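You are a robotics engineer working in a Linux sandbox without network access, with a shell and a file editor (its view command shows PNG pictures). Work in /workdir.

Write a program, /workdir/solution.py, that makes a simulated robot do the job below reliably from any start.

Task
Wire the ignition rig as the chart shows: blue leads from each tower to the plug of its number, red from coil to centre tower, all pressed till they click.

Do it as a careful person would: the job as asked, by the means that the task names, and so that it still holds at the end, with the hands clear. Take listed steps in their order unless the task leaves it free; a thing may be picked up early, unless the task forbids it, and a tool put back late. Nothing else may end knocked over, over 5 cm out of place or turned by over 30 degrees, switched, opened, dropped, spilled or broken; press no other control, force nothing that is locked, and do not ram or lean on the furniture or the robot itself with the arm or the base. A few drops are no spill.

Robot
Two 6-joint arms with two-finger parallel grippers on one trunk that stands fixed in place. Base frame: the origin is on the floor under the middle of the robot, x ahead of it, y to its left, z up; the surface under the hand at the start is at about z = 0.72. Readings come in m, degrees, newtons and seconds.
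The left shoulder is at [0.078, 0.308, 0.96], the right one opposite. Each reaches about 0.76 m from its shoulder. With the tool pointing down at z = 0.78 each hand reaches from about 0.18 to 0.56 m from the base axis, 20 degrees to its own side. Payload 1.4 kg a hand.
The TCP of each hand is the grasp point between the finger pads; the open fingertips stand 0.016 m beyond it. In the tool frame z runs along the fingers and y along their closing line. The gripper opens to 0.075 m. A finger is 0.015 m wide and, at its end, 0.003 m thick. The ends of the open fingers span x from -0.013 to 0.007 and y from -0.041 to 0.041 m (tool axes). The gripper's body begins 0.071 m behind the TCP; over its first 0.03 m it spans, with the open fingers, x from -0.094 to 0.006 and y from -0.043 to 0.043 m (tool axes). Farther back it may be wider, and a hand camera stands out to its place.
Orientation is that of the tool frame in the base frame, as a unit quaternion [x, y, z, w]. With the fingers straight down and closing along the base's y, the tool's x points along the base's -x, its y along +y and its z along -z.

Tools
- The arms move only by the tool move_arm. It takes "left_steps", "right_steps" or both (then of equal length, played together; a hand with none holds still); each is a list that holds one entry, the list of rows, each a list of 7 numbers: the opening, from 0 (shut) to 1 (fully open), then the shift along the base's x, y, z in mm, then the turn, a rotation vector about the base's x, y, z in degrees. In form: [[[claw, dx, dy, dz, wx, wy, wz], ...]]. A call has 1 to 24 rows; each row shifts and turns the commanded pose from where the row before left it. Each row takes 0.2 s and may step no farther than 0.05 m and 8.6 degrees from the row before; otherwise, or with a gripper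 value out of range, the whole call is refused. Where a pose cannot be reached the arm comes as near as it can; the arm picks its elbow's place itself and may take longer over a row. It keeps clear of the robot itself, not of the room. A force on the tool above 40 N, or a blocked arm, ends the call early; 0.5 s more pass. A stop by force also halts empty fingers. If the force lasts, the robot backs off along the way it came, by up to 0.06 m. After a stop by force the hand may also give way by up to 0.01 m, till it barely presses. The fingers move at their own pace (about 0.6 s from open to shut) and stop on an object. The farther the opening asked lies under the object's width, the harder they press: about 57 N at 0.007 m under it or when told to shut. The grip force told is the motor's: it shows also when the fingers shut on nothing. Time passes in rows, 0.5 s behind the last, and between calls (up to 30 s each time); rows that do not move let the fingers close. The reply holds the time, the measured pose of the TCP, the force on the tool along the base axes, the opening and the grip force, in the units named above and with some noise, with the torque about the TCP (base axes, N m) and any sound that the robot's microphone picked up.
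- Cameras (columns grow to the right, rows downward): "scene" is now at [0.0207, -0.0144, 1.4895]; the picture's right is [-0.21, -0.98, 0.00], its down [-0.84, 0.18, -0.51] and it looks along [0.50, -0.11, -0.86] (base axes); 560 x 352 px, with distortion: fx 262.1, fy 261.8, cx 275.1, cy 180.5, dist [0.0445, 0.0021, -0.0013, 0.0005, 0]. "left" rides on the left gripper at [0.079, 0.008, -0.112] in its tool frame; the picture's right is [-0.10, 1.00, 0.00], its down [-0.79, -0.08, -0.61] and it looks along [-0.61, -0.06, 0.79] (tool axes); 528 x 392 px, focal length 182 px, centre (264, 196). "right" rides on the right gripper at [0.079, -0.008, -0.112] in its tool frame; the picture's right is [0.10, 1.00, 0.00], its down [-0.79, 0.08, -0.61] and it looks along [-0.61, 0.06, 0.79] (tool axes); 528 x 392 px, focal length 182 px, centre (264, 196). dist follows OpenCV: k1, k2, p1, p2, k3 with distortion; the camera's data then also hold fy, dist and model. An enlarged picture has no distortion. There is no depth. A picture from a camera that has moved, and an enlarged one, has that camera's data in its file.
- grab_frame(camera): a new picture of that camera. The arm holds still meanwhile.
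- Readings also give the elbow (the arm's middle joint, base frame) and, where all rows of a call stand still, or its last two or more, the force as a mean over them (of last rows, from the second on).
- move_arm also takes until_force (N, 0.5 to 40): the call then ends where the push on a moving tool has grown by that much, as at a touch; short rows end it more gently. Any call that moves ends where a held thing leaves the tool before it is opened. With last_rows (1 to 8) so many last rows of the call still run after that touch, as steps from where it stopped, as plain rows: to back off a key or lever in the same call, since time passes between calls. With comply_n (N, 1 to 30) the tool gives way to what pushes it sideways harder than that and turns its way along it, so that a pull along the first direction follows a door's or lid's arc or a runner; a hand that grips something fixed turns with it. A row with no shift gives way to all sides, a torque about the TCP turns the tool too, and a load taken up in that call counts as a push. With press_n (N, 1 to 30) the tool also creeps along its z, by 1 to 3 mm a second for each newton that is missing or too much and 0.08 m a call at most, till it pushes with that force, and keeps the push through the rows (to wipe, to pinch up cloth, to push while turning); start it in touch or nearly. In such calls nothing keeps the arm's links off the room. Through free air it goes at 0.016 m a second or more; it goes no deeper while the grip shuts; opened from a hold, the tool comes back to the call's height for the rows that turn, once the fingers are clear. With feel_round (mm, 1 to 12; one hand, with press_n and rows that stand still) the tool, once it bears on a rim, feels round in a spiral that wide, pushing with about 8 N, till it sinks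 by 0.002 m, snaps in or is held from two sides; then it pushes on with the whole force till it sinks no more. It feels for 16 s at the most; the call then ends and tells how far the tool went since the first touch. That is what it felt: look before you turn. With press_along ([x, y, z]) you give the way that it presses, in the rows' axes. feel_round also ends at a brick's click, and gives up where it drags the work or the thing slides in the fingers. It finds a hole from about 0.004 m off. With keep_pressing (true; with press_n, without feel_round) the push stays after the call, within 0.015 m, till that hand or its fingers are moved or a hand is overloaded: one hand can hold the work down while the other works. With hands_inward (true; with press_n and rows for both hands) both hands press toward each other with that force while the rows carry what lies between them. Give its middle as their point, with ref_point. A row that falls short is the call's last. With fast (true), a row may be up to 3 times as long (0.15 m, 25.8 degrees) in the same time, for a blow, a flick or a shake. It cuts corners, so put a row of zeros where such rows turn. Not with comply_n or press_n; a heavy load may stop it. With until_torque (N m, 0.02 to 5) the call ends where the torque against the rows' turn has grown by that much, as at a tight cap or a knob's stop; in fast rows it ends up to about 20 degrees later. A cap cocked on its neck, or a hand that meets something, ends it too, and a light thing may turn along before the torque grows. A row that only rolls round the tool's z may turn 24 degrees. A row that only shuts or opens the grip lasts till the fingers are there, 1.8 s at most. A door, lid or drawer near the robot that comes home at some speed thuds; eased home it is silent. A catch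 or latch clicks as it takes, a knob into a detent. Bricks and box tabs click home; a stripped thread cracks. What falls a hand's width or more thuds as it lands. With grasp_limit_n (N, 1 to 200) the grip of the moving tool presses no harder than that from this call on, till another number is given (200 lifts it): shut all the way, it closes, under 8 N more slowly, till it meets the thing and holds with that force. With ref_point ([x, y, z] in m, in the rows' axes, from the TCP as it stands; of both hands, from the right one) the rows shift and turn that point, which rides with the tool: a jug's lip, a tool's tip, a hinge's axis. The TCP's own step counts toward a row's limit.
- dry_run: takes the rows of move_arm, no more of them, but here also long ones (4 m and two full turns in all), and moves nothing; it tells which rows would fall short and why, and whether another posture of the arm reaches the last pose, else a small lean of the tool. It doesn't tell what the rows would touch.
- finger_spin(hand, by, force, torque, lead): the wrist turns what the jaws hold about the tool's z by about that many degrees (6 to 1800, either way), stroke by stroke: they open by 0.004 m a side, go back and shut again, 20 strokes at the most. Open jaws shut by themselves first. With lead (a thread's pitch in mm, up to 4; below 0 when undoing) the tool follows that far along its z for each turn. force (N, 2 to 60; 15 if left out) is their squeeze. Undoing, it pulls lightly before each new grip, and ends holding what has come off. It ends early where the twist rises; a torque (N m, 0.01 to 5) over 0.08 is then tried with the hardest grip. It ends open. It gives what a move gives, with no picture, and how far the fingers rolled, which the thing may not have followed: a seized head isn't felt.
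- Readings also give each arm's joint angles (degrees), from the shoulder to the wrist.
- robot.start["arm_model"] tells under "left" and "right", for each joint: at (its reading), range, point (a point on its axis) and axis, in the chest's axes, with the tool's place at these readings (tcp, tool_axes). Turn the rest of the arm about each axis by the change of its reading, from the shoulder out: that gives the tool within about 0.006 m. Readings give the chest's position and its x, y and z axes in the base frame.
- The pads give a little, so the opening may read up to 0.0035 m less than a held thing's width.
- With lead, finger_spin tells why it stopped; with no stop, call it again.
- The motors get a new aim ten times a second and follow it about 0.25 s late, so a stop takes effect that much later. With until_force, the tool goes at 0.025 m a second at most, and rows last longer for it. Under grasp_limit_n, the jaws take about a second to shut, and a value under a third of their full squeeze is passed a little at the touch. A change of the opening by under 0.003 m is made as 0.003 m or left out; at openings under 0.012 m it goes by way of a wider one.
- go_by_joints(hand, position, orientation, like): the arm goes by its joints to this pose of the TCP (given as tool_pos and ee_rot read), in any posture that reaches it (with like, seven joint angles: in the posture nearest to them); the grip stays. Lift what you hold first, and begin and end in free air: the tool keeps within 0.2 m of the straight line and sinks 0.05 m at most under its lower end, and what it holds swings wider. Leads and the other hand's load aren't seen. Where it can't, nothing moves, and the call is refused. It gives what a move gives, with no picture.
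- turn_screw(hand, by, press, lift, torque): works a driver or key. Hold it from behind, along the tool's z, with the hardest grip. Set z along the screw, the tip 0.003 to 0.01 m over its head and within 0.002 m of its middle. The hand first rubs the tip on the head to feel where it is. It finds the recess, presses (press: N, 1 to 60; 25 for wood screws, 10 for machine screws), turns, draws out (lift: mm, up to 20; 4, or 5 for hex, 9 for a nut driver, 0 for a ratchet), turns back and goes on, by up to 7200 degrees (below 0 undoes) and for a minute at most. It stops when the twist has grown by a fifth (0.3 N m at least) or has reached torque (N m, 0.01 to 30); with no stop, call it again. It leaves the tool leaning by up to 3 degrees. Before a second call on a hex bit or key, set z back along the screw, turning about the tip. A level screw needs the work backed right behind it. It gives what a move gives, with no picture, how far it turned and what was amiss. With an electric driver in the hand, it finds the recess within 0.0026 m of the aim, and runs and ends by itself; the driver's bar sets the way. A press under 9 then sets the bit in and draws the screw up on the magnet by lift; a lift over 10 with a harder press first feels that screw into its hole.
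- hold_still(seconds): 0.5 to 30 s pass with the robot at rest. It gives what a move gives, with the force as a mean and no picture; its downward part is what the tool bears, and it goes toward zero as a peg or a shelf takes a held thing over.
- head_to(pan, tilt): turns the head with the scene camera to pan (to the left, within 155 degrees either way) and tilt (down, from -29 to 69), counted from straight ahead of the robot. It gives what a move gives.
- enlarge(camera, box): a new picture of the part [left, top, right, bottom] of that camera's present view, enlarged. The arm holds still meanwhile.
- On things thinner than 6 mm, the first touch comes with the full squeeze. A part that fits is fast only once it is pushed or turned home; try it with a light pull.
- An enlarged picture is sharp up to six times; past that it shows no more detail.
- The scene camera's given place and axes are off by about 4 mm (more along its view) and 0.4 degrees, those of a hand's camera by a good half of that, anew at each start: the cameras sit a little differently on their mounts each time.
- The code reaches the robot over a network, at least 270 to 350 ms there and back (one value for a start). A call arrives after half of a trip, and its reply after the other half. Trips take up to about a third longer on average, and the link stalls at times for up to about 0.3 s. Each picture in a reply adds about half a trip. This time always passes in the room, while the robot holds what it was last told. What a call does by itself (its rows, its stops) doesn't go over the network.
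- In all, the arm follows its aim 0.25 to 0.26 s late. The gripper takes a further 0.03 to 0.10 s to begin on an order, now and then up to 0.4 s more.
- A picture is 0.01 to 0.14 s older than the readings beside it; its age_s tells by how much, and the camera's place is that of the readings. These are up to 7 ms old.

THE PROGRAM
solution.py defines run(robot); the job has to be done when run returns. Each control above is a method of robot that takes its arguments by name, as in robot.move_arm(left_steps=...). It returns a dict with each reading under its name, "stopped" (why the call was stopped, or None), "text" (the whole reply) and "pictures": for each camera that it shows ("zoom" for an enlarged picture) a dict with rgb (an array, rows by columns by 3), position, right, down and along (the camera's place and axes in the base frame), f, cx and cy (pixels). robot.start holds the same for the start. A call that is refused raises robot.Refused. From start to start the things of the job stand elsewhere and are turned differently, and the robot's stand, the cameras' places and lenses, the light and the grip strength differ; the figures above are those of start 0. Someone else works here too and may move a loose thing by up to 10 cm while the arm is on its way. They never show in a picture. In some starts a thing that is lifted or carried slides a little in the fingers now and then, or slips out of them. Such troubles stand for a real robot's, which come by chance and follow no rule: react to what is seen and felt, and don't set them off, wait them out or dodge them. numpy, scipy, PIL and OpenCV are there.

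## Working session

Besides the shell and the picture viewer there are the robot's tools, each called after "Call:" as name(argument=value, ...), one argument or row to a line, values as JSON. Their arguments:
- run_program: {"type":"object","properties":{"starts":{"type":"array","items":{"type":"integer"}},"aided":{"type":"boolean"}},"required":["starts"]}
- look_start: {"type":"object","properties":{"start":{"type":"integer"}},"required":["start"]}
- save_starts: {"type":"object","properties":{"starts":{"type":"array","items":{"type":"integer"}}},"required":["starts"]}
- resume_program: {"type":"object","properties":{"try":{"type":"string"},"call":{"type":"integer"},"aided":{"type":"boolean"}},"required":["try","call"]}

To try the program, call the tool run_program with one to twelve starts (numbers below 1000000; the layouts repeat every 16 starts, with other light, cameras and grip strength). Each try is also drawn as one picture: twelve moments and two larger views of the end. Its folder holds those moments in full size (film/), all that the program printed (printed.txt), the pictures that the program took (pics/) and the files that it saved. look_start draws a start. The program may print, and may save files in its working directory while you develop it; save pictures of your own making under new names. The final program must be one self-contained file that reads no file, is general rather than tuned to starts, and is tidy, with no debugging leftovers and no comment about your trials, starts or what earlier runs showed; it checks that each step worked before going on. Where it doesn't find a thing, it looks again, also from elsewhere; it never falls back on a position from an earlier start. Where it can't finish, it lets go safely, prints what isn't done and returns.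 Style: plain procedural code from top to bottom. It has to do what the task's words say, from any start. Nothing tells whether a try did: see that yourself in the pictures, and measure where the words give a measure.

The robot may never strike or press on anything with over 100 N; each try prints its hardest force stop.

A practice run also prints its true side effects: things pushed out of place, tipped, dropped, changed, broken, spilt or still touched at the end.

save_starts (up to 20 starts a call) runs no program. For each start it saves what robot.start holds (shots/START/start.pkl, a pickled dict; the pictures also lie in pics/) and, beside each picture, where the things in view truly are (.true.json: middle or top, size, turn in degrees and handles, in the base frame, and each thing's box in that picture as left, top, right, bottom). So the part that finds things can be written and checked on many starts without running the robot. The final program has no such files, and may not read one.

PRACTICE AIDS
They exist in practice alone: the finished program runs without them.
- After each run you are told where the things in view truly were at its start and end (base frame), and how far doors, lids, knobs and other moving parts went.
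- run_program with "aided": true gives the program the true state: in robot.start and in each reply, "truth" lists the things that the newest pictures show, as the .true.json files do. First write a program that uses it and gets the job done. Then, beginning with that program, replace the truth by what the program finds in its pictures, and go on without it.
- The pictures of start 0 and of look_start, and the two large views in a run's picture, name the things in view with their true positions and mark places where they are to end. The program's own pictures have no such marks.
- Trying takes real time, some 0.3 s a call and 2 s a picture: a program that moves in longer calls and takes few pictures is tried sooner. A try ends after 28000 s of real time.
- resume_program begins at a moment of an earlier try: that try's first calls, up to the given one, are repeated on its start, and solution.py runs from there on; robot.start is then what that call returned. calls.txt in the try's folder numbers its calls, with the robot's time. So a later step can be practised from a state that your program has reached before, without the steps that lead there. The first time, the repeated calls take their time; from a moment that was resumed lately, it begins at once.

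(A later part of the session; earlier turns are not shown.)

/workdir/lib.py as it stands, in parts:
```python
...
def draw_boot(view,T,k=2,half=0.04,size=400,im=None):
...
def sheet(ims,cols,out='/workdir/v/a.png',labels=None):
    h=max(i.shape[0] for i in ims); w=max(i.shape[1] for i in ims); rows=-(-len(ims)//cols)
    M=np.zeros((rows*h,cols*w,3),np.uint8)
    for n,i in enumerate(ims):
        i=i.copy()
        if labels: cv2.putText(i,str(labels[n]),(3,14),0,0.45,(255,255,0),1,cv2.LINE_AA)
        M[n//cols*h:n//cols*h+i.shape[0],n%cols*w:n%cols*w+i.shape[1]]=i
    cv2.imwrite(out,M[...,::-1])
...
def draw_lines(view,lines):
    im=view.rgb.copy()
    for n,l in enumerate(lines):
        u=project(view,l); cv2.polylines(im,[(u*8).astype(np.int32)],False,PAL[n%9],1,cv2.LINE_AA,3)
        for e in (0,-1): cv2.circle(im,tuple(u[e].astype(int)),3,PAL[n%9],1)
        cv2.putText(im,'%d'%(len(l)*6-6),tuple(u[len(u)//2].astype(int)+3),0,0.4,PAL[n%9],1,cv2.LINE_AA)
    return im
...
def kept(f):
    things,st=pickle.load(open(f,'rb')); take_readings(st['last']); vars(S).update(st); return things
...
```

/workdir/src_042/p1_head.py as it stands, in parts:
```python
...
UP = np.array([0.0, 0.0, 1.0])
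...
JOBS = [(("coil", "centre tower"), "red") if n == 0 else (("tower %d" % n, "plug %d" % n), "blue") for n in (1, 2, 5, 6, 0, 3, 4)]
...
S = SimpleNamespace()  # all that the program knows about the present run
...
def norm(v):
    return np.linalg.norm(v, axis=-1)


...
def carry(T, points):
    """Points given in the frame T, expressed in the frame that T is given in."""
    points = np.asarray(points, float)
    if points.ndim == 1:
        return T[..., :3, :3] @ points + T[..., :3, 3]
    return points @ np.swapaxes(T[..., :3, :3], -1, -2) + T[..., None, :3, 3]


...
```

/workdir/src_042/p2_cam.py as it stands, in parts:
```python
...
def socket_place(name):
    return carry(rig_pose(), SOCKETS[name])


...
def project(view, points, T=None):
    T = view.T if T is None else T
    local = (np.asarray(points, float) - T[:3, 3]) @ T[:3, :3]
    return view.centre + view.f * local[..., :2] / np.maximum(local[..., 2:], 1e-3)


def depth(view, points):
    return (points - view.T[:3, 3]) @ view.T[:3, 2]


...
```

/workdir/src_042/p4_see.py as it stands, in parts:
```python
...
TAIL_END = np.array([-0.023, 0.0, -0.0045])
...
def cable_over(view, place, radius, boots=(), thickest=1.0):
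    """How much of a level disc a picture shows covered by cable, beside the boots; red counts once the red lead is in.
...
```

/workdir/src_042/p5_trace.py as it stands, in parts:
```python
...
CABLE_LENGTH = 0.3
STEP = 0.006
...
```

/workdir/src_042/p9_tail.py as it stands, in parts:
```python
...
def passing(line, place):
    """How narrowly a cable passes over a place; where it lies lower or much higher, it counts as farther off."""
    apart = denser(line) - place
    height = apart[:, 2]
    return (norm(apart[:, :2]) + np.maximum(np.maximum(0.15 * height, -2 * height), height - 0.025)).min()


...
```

View /workdir/v/a.png

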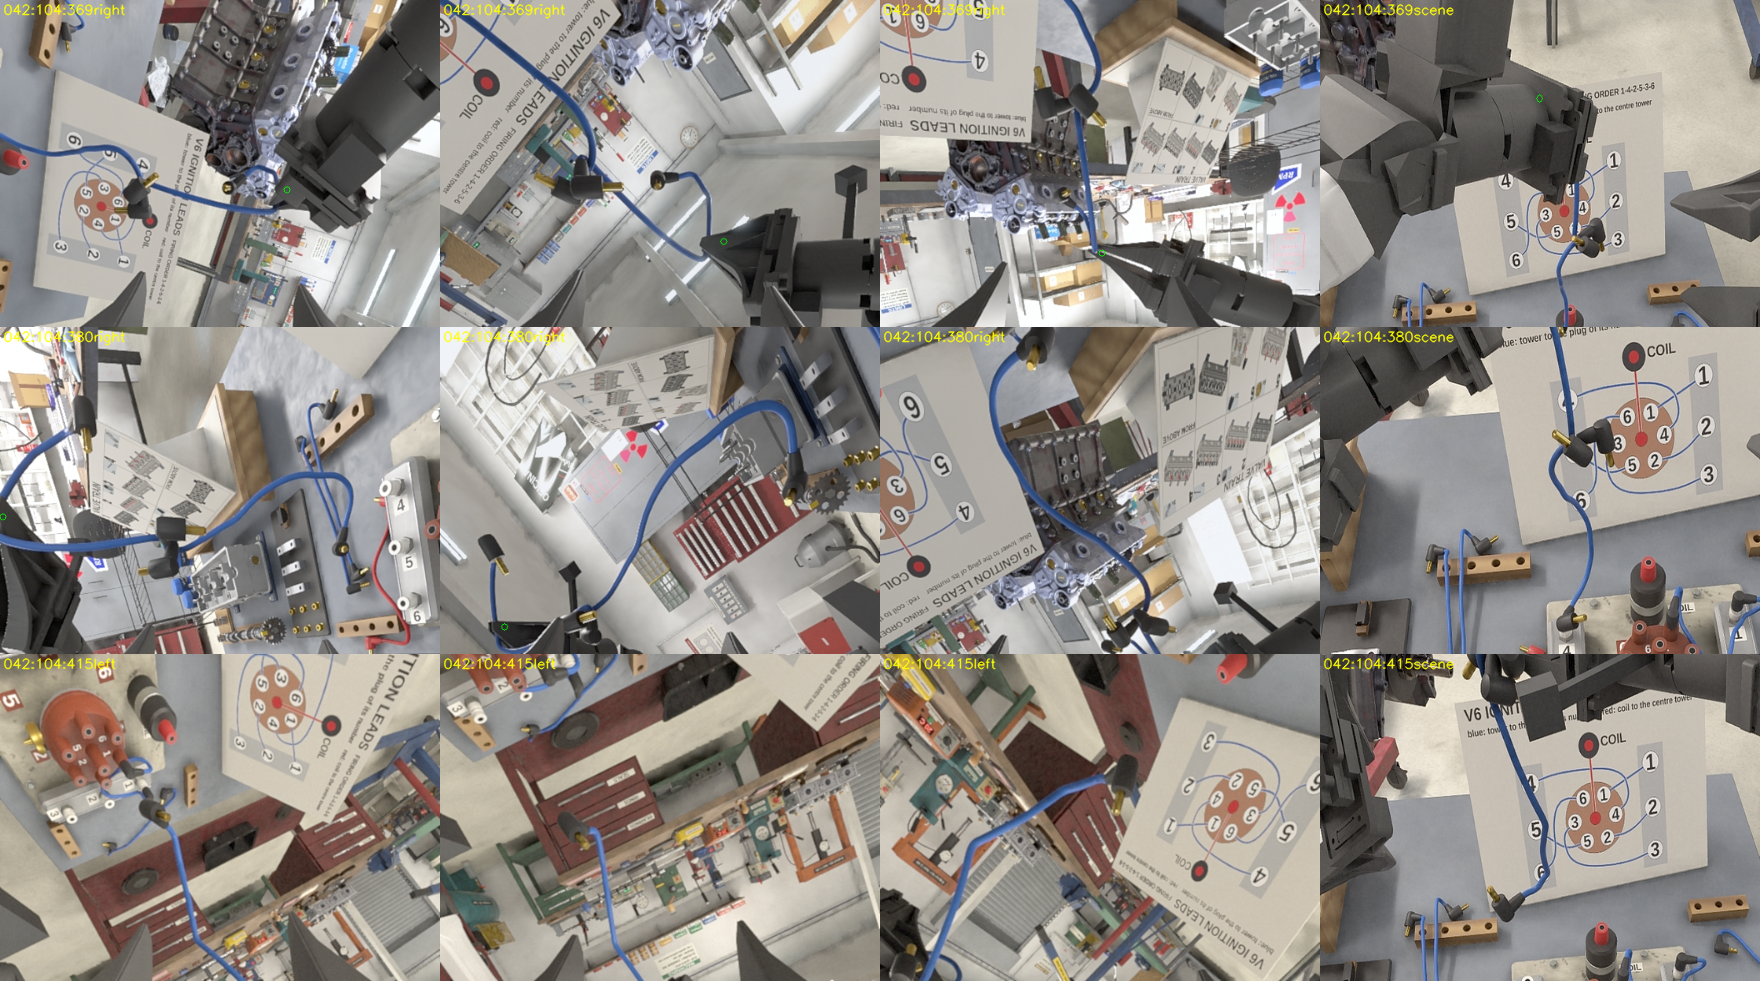

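```bash
cd /workdir && cat > t147.py <<'E'
from lib import *
rows=[]
for d in ('042','040','039'):
  for run in sorted(glob.glob(f'runs/{d}_start*')):
    seen=set()
    for f in sorted(glob.glob(run+'/keep_*_rig.pkl')):
        views,lines=kept(f)
        for names,c in JOBS:
            if all(n in lines for n in names):
                a,b=(np.vstack([carry(S.plugged[n],TAIL_END),lines[n]]) for n in names)
                D=norm(a[:,None]-b); L=STEP*(np.arange(len(a))[:,None]+np.arange(len(b)))
                # best join: short gap, total length near the cable's
                j=(D+0.3*np.maximum(np.abs(L+D-CABLE_LENGTH)-0.03,0)).min()
                rows.append((j,f[5:-8],names[0],names not in seen,6*len(a),6*len(b))); seen.add(names)
pickle.dump(rows,open('t147.pkl','wb'))
for new in (True,False):
    v=np.array([r[0] for r in rows if r[3]==new]); print(new,len(v),np.percentile(v,[50,80,90,95,99]).round(3))
for r in sorted([r for r in rows if r[3]],key=lambda r:-r[0])[:16]: print('%.3f'%r[0],*r[1:])
print([round(float(r[0]),3) for r in rows if 'start104' in r[1] and r[2]=='tower 2'])
for t in ('tower 1','tower 3','tower 5','tower 6'): print(t,[round(float(r[0]),3) for r in rows if 'start104' in r[1] and r[2]==t])
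import collections
best=collections.defaultdict(list)
for r in rows: best[(r[1].split('/')[0],r[2])].append(r[0])
print(sorted([(round(float(min(v)),3),len(v),k) for k,v in best.items()])[::-1][:14])
E
timeout 500 python3 t147.py; grep -h "\] scan" runs/04[02]_start*/log.txt | python3 -c "
import sys,re,numpy as np,collections
v=[]
for l in sys.stdin:
    L=[int(x) for x in re.findall(r'\d+',l.split('] [')[-1].split(']')[0])] if '] [' in l else []
    if 'tangled' not in l: v.append(sum(L))
print(len(v),np.sort(v)[-30:])"
```

```text
True 243 [0.002 0.027 0.071 0.099 0.165]
False 989 [0.002 0.048 0.089 0.12  0.154]
0.224 040_start93/keep_1880 tower 4 True 42 30
0.182 039_start77/keep_1775 tower 6 True 36 12
0.166 040_start90/keep_2001 coil True 12 72
0.164 042_start97/keep_2119 coil True 90 12
0.160 039_start74/keep_1719 coil True 24 90
0.132 040_start86/keep_1249 coil True 114 54
0.127 042_start96/keep_1224 tower 6 True 72 90
0.121 039_start72/keep_1110 tower 5 True 126 48
0.119 040_start90/keep_0492 tower 1 True 174 108
0.115 040_start85/keep_1185 tower 6 True 18 90
0.109 042_start99/keep_0760 tower 5 True 84 96
0.107 039_start75/keep_1335 coil True 126 66
0.099 040_start88/keep_1959 tower 4 True 114 156
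0.096 042_start104/keep_0815 tower 5 True 120 30
0.094 040_start94/keep_1163 tower 6 True 102 108
0.093 040_start95/keep_0656 tower 5 True 108 30
[0.043, 0.044, 0.067, 0.044, 0.056, 0.079, 0.06, 0.059, 0.058, 0.086, 0.095, 0.085, 0.088, 0.084, 0.064]
tower 1 [0.001, 0.002, 0.001, 0.0, 0.001, 0.128, 0.137, 0.024, 0.001, 0.001, 0.002, 0.0, 0.001, 0.001, 0.0, 0.002]
tower 3 [0.033, 0.008, 0.035, 0.002, 0.034, 0.039, 0.023, 0.037, 0.035, 0.037, 0.032]
tower 5 [0.096, 0.048, 0.084, 0.093, 0.001, 0.022, 0.046, 0.001, 0.047, 0.061, 0.087, 0.06, 0.067, 0.002]
tower 6 [0.041, 0.002, 0.017, 0.033, 0.001, 0.036, 0.043, 0.054, 0.036, 0.005, 0.053, 0.032, 0.002]
[(0.224, 1, ('040_start93', 'tower 4')), (0.164, 2, ('042_start97', 'coil')), (0.159, 3, ('039_start74', 'coil')), (0.142, 3, ('040_start90', 'coil')), (0.119, 6, ('042_start96', 'tower 6')), (0.099, 1, ('040_start88', 'tower 4')), (0.091, 2, ('040_start93', 'tower 3')), (0.07, 1, ('039_start73', 'tower 4')), (0.067, 6, ('039_start75', 'tower 5')), (0.062, 1, ('039_start72', 'tower 4')), (0.055, 3, ('042_start102', 'coil')), (0.053, 3, ('042_start107', 'coil')), (0.053, 1, ('040_start91', 'tower 4')), (0.051, 3, ('039_start75', 'coil'))]
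729 [330 336 336 336 342 342 342 348 348 348 348 354 354 354 360 366 366 366
 372 396 396 408 420 426 426 432 444 492 504 564]
```

```bash
cd /workdir && python3 - <<'E'
from lib import *
ims=[];lab=[]
for n in ('2239','2826'):
    views,lines=kept(f'runs/042_start106/keep_{n}_rig.pkl')
    for v in views:
        im=draw_lines(v,[l for l in lines.values() if len(l)>1]); c=project(v,socket_place('tower 4'))
        k=0.06*v.f/depth(v,socket_place('tower 4')); s=350/(2*k)
        M=np.array([[s,0,175-s*c[0]],[0,s,175-s*c[1]]]); im=cv2.warpAffine(v.rgb,M,(350,350),flags=cv2.INTER_CUBIC)
        im=(255*(im/255.)**0.7).astype(np.uint8); cv2.circle(im,(175,175),4,(0,255,0),1)
        ims.append(im); lab.append(n+v.camera+' %.2f'%cable_over(v,socket_place('tower 4')+0.003*UP,0.009))
    print(n,{k:round(float(passing(l,socket_place('tower 4'))),4) for k,l in lines.items() if len(l)>1})
import re
fs=[f for f in sorted(glob.glob('runs/042_start106/keep_*_pin.pkl')) if int(f.split('keep_')[1][:4]) in (2345,2372,2388,2529,2543,2631,2651,2667,2764,2797)]
for f in fs:
    view,B,found=kept(f); ims.append(draw_boot(view,B,size=350,half=0.04)); lab.append(f[-12:-8])
sheet(ims,5,labels=lab,out='/workdir/v/b.png')
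E
```

```text
2239 {'tower 1': 0.0246, 'plug 1': 0.0732, 'tower 2': 0.0454, 'plug 2': 0.06, 'plug 5': 0.0928, 'tower 5': 0.092, 'plug 6': 0.0845, 'tower 6': 0.0845, 'centre tower': 0.0186, 'tower 3': 0.0452, 'plug 3': 0.1589}
2826 {'tower 1': 0.0188, 'plug 1': 0.0692, 'tower 2': 0.0439, 'plug 2': 0.1154, 'plug 5': 0.0833, 'tower 5': 0.0899, 'plug 6': 0.0827, 'tower 6': 0.0836, 'coil': 0.0338, 'centre tower': 0.0408, 'tower 3': 0.044, 'plug 3': 0.0439, 'plug 4': 0.1969}
```

View /workdir/v/b.png

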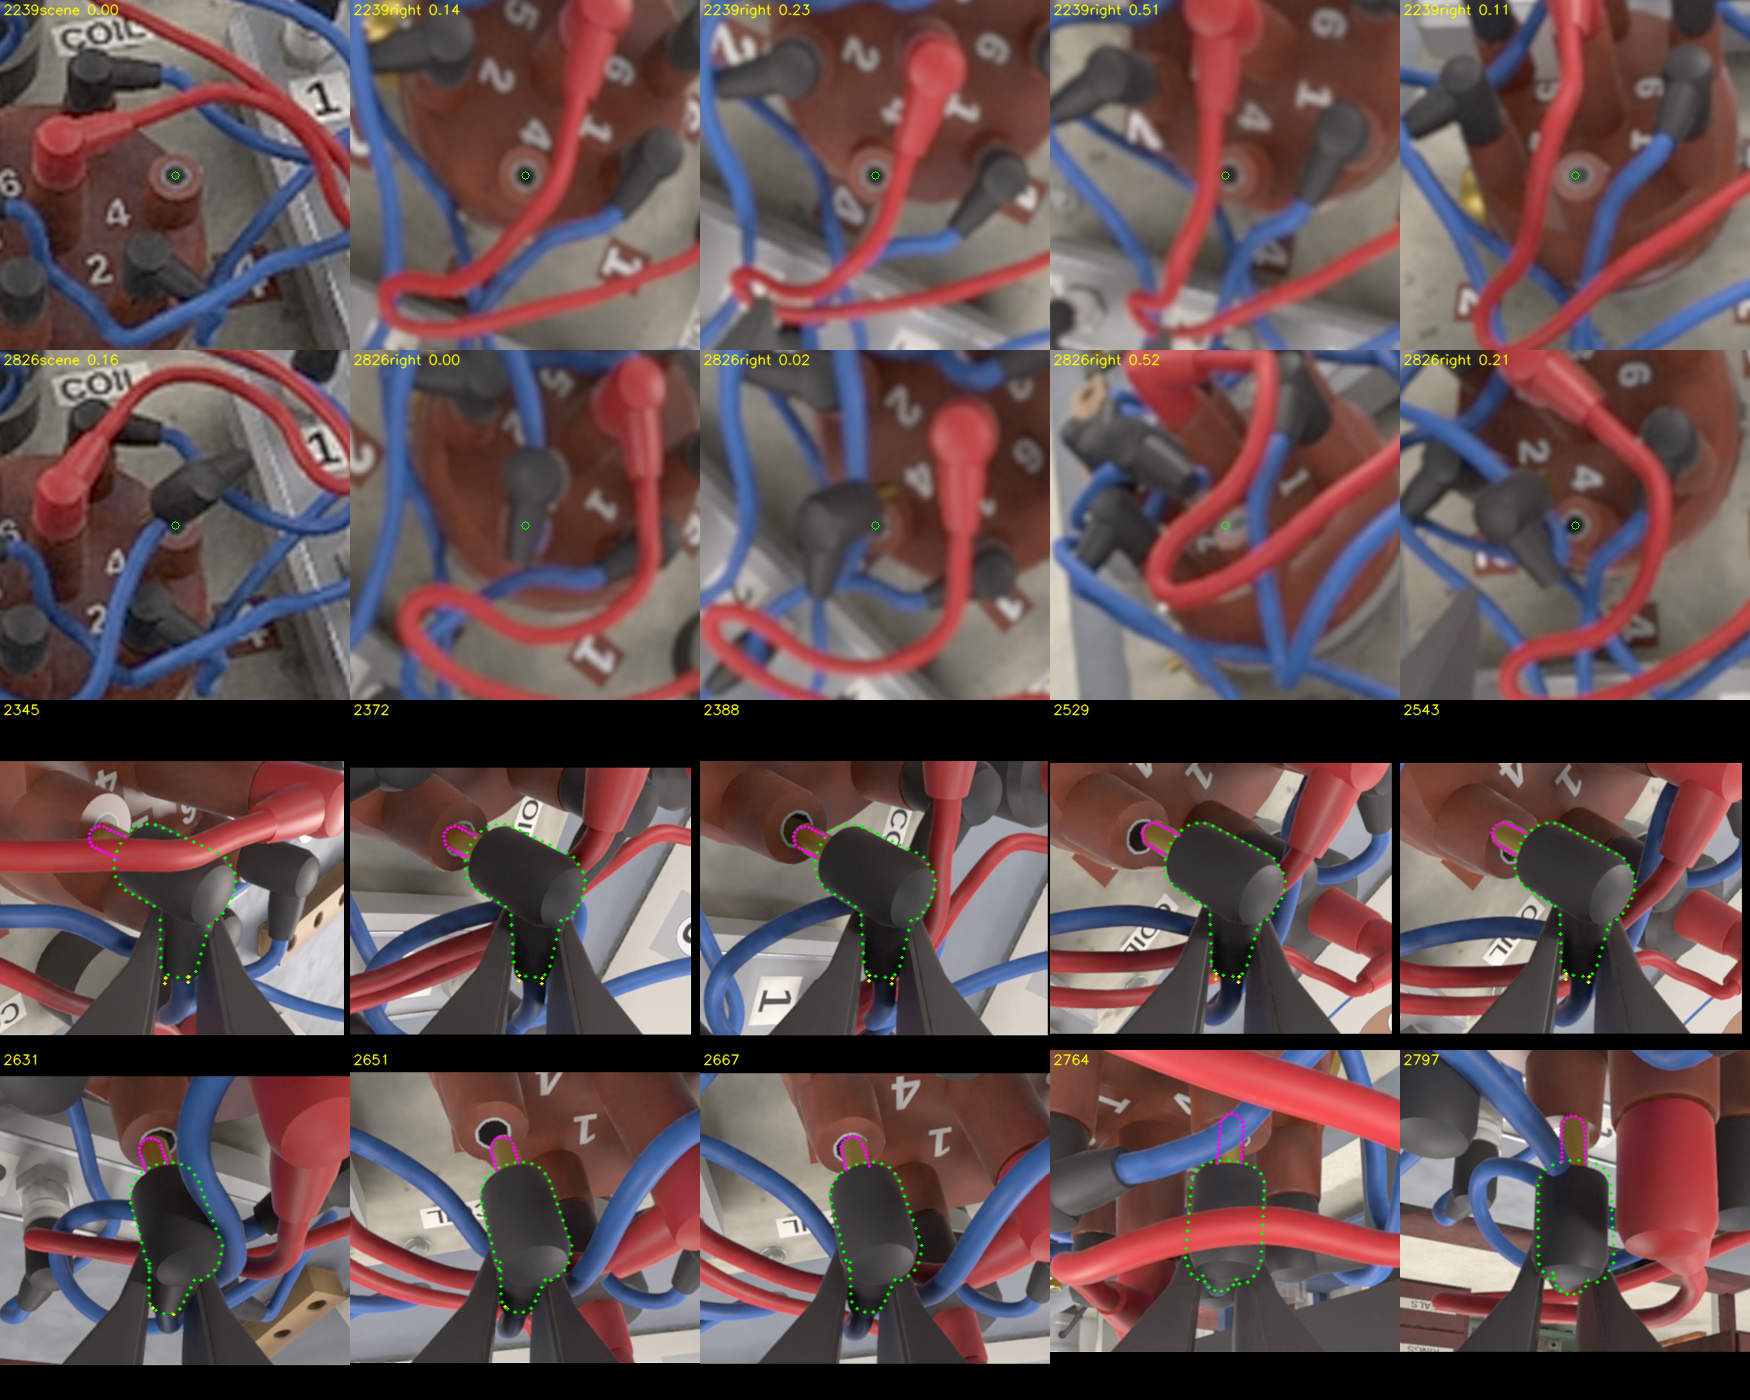

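```bash
cd /workdir; ls src; wc -l src/*.py; cat src/p9_wire.py
```

```text
base.py
dev_tail.py
e1.py
e10.py
e11.py
e12.py
e13.py
e14.py
e15.py
e16.py
e17.py
e18.py
e19.py
e2.py
e20.py
e21.py
e22.py
e3.py
e4.py
e5.py
e6.py
e7.py
e8.py
e9.py
p1_head.py
p2_cam.py
p3_move.py
p4_see.py
p5_trace.py
p6_pick.py
p7_plan.py
p8_air.py
p9_seat.py
p9_swing.py
p9_tail.py
p9_wire.py
    80 src/base.py
    67 src/dev_tail.py
    15 src/e1.py
    19 src/e10.py
    33 src/e11.py
    11 src/e12.py
    21 src/e13.py
     2 src/e14.py
    28 src/e15.py
    22 src/e16.py
    82 src/e17.py
    18 src/e18.py
     7 src/e19.py
    31 src/e2.py
    12 src/e20.py
    13 src/e21.py
    20 src/e22.py
    22 src/e3.py
    35 src/e4.py
    33 src/e5.py
    15 src/e6.py
    22 src/e7.py
    51 src/e8.py
    39 src/e9.py
   295 src/p1_head.py
   304 src/p2_cam.py
   286 src/p3_move.py
   241 src/p4_see.py
   230 src/p5_trace.py
   219 src/p6_pick.py
   150 src/p7_plan.py
   519 src/p8_air.py
   342 src/p9_seat.py
   147 src/p9_swing.py
   157 src/p9_tail.py
   218 src/p9_wire.py
  3806 total


# ---------------------------------------------------------------- the job

TIME_ALLOWED = 8000.0  # seconds, after which the robot gives up


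def colour_at(name):
    return "red" if name in ("coil", "centre tower") else "blue"


def open_jobs():
    return [(names, colour) for names, colour in JOBS if not all(name in S.plugged for name in names)]


def time_left():
    return S.last["time_s"] - S.robot.start["time_s"] < TIME_ALLOWED


def inspect():
    """Look the rig over and strike off the sockets that are seen to be empty.

    Gives the pictures, the cable that leaves each plugged boot, and the free sockets over which a cable lies.
    """
    hand = max(SIDE, key=lambda hand: SIDE[hand] * rig_pose()[1, 3])
    rest(*SIDE)
    views = survey(hand, carry(rig_pose(), [0.02, 0.0, 0.79]), [0.2, 0.2])
    ridges = {colour: [ridge(view, colour) for view in views] for colour in COLOURS}
    for name, B in list(S.plugged.items()):
        holes = sorted(find_hole(view, socket_place(name), 0.004)[1] for view in views)
        say('   holes', name, np.round(holes, 2)) if holes[-1] > 0.3 else 0
        if holes[-1] > 0.55 or sum(holes[-2:]) > 0.7:
            say('EMPTY', name)
            del S.plugged[name]
            S.pops = max(S.pops - 1, 0)
        else:
            options = seated(name, tail_heading(B) + np.radians(np.arange(-45, 46, 5)))
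            S.plugged[name] = likely_boots(views, colour_at(name), options, 1)[0]
    lines = {}
    for names, colour in JOBS:
        for name in set(names) & set(S.plugged):
            line = trace_from_boot(views, ridges[colour], S.plugged[name])
            lines[name] = line[:np.r_[reached_by(names, line[1:]), False].argmin() + 1]
    S.strands = np.vstack([np.zeros((0, 3)), *lines.values()])
    covered = []
    for name in [name for name in SOCKETS if name not in S.plugged]:
        shares = [cable_over(view, socket_place(name) + 0.003 * UP, 0.009) for view in views]
        if min(shares) > 0.15 or (max(shares) > 0.1 and any(passing(line, socket_place(name)) < COVERING for line in lines.values())):
            covered.append(name)
            say('   cover', name, np.round(shares, 2))
    keep('rig', views, lines)
    say('inspect', [6 * len(l) - 6 for l in lines.values()], covered, {n[0] + n[-1]: int(np.degrees(tail_heading(B))) for n, B in S.plugged.items()})
    return views, lines, covered


def clear_sockets():
    """Look the rig over, and get the plugged cables off the sockets that are still free."""
    for attempt in range(7):
        views, lines, covered = inspect()
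        if not covered or not S.plugged or attempt == 6:
            return
        choice = choose_swivel(lines, covered)
        if (choice is None or attempt % 2 == 0) and drag_aside(views, covered[attempt // 2 % len(covered)]):
            continue
        if choice:
            swivel(*choice)
        elif attempt >= 2:
            return


def press_again(name):
    """Press a boot that was left in a socket. Gives whether that has settled it, by a click or by its being gone."""
    B = S.plugged.pop(name)
    hand = min(SIDE, key=lambda hand: pressing_pose(hand, name, B)[0])
    rest(*SIDE)
    clicked = press_home(hand, name, colour_at(name), B)
    if clicked is not None:
        S.plugged[name] = B
    return clicked is not False


def press_loose():
    """After a pop that nothing explains, press the boots till the loose one has clicked; one that will not click is drawn out."""
    for name in list(S.plugged)[::-1]:
        if S.pops > 0:
            S.pops -= press_again(name)
    S.pops = 0
    S.unclicked = [name for name in S.unclicked if name in S.plugged and not press_again(name) and not press_again(name)]
    if S.unclicked:
        unplug(S.unclicked[0])
        S.unclicked = [name for name in S.unclicked if name in S.plugged]


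def raise_lead(hand):
    """Lift the lead that a hand holds and hold it up. Gives False where it is caught on something."""
    if not hoist(hand):
        return False
    present(hand, -S.held[hand][:3, 0] if hand in S.held else np.zeros(3))
    return True


def mend_grip(hand, plan, anchor):
    """Change a grip with which a boot cannot be seated; where that has not helped, put the lead down."""
    plan.regrips = (plan.regrips + 1) % 4
    plan.failed = {name: 0.6 * cost for name, cost in plan.failed.items()}
    if plan.regrips == 0:
        put_down(hand, anchor)
    elif anchor is None and tool(hand)[2, 3] < 1.15 and not raise_lead(hand):
        come_away(hand)
    else:
        regrip(hand, plan, anchor)


def cable_holder():
    """The hand that holds a lead up, by a boot or by its cable, or None."""
    return next(iter(S.held), None) or next((hand for hand in SIDE if holds_cable(hand)), None)


def free_hands(names):
    """Put down the lead that the hands hold for a pair of sockets."""
    for hand in list(S.held)[1:]:
        give_up(hand)
    if cable_holder():
        put_down(cable_holder(), next((S.plugged[name] for name in names if name in S.plugged), None))


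def wire(names, colour):
    """Put in a lead that is held or half plugged, going on from whatever state a mishap leaves, until the hands are free."""
    plan = make_plan(names, colour)
    plan.barred = 0
    for _ in range(20):
        for hand in [hand for hand in S.held if not holds_boot(hand)]:
            say('lost', hand, opening(hand))
            give_up(hand)
        home = [name for name in names if name in S.plugged]
        checkpoint(names=names)
        if len(home) == 2 or not (home or cable_holder()) or not time_left() or (plan.barred >= 3 and len(S.plugged) > 1):
            break
        if len(S.held) == 1 and best_seating(plan).anew:
            mend_grip(cable_holder(), plan, S.plugged[home[0]] if home else None)
        elif len(home) + len(S.held) == 2:
            seat_boot(plan)
        elif home:
            unplug(home[0])
        else:
            holder = cable_holder()
            trouble = "lost" if tool(holder)[2, 3] < 1.15 and not raise_lead(holder) else take_boot(holder, plan)
            say('take', trouble)
            if trouble == "lost":
                come_away(holder)
            elif trouble:
                lay_down(holder)
    free_hands(names)


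def next_job():
    """The lead to go on with: one that is half plugged, or else the next of the colour that a hand could pick up. Or None."""
    jobs = open_jobs()
    begun = [job for job in jobs if any(name in S.plugged for name in job[0])]
    if begun:
        return begun[0]
    (_, socket), first_colour = jobs[0]
    pick = fetch({colour: 3.5 * (colour != first_colour) for _, colour in jobs}, SOCKETS[socket][1])
    return pick and next(job for job in jobs if job[1] == pick.colour)


def wire_all():
    """Put in one lead after the other, and look the rig over whenever something has happened to it."""
    fruitless = 0
    while open_jobs() and time_left() and fruitless < 4:
        job, fruitless = None, fruitless + 1
        try:
            job, before = next_job(), (list(S.plugged), S.stops, S.pops)
            say('JOB', job)
            if job:
                wire(*job)
                fruitless = 0
            if job not in open_jobs():
                S.missed, S.tangles = [], 0
            if not job or S.plans[job[0]].barred or before != (list(S.plugged), S.stops, S.pops):
                clear_sockets()
                press_loose()
        except (S.robot.Refused, ValueError, IndexError) as trouble:
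            print("A step failed and is begun anew:", trouble)
            free_hands(job[0] if job else ())


def set_up():
    """Find the rig and the chart, and calibrate both arms on the rig. Gives whether that worked."""
    rest(*SIDE)
    if not find_rig():
        return False
    find_chart()
    choose_rests()
    calibrated = []
    for hand in SIDE:
        calibrated.append(calibrate_arm(hand) or calibrate_arm(hand))
        rest(hand)
    say('set up', calibrated, S.calibration[:4], np.round(S.chart, 3))
    return all(calibrated)


def run(robot):
    begin(robot)
    try:
        if set_up():
            wire_all()
        else:
            print("The rig could not be found and measured.")
        rest(*SIDE)
    except (robot.Refused, ValueError, IndexError) as trouble:
        print("The robot cannot go on:", trouble)
        for hand in SIDE:
            set_grip(hand, FULL_OPENING)
    for names, colour in open_jobs():
        print("Not done: the %s lead from %s to %s." % (colour, *names))
    for name in S.unclicked:
        print("Not done: the boot in %s has not clicked home." % name)
```

```bash
cd /workdir; cat t144.py; echo ------; cat t145.py; echo -----; cat final.py; cat mk.sh
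```

```text
from lib import *
H=np.array([-0.002,0,0.002,0.004,0.006,0.008,0.010])
def scores(views,name,B):
    ang=tail_heading(B)+np.radians([-10,-5,0,5,10])
    base=seated(name,ang)
    sh=np.array([[x,y,0] for x in (-0.001,0,0.001) for y in (-0.001,0,0.001)])
    P=shifted(base[None,:,None],H[:,None,None,None]*UP+sh[None,None])
    flat=P.reshape(-1,4,4); out=[]
    for v in views:
        pts,nr,shown=boot_outline(unit(B[:3,3]-v.T[:3,3])@B[:3,:3])
        m=outline_match(v,colour_at(name),flat,(pts,nr,shown&(OUTLINE_COLOUR==BODY)),0.0012).sum(1)/(shown&(OUTLINE_COLOUR==BODY)).sum()
        out.append(m.reshape(P.shape[:3]).max(2))
    return np.array(out) # view,h,angle
if __name__=='__main__':
  res=[]
  for d in sys.argv[2:]:
    for f in sorted(glob.glob(f'runs/{d}/keep_*_rig.pkl')):
        views,lines=kept(f)
        for name,B in S.plugged.items():
            res.append((f[5:],name,scores(views,name,B),[v.slack for v in views]))
  pickle.dump(res,open(sys.argv[1],'wb'))
------
import pickle,numpy as np
np.set_printoptions(precision=2,suppress=True,linewidth=200)
res=pickle.load(open('t144a.pkl','rb'))+pickle.load(open('t144b.pkl','rb'))
rows=[]
for f,name,s,sl in res:
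    t=s.mean(0).max(1)
    rows.append((t[3:].max()-t[:2].max(),f,name,t))
rows.sort(key=lambda r:-r[0])
print(len(rows),np.percentile([r[0] for r in rows],[1,10,50,90,95,99]))
for r in rows[:40]: print('%.3f'%r[0],r[1][:-8],r[2],r[3])
print([(round(r[0],3),r[1][-12:-8]) for r in rows if 'start100' in r[1] and r[2]=='plug 1'])
-----
import glob,re,ast
src=''.join(open(f).read() for f in sorted(glob.glob('/workdir/src/p[1-9]_*.py')))
out=[l for l in src.split('\n') if not re.match(r'\s*(say|keep|checkpoint)\(',l)]
src='\n'.join(out)
src=re.sub(r'\n+(# -{20,} )',r'\n\n\n\1',src).rstrip('\n')+'\n'
ast.parse(src)
assert not re.search(r'\b(say|keep|checkpoint|F)\(',src), re.findall(r'.*\b(?:say|keep|checkpoint|F)\(.*',src)
open('/workdir/solution.py','w').write(src)
import collections
L=[len(l) for l in src.split('\n')]
print(len(L),'lines; >120:',sum(l>120 for l in L),'>130:',sum(l>130 for l in L),'>140:',sum(l>140 for l in L),max(L))
#!/bin/bash
cd /workdir; cat "$@" > solution.py
```

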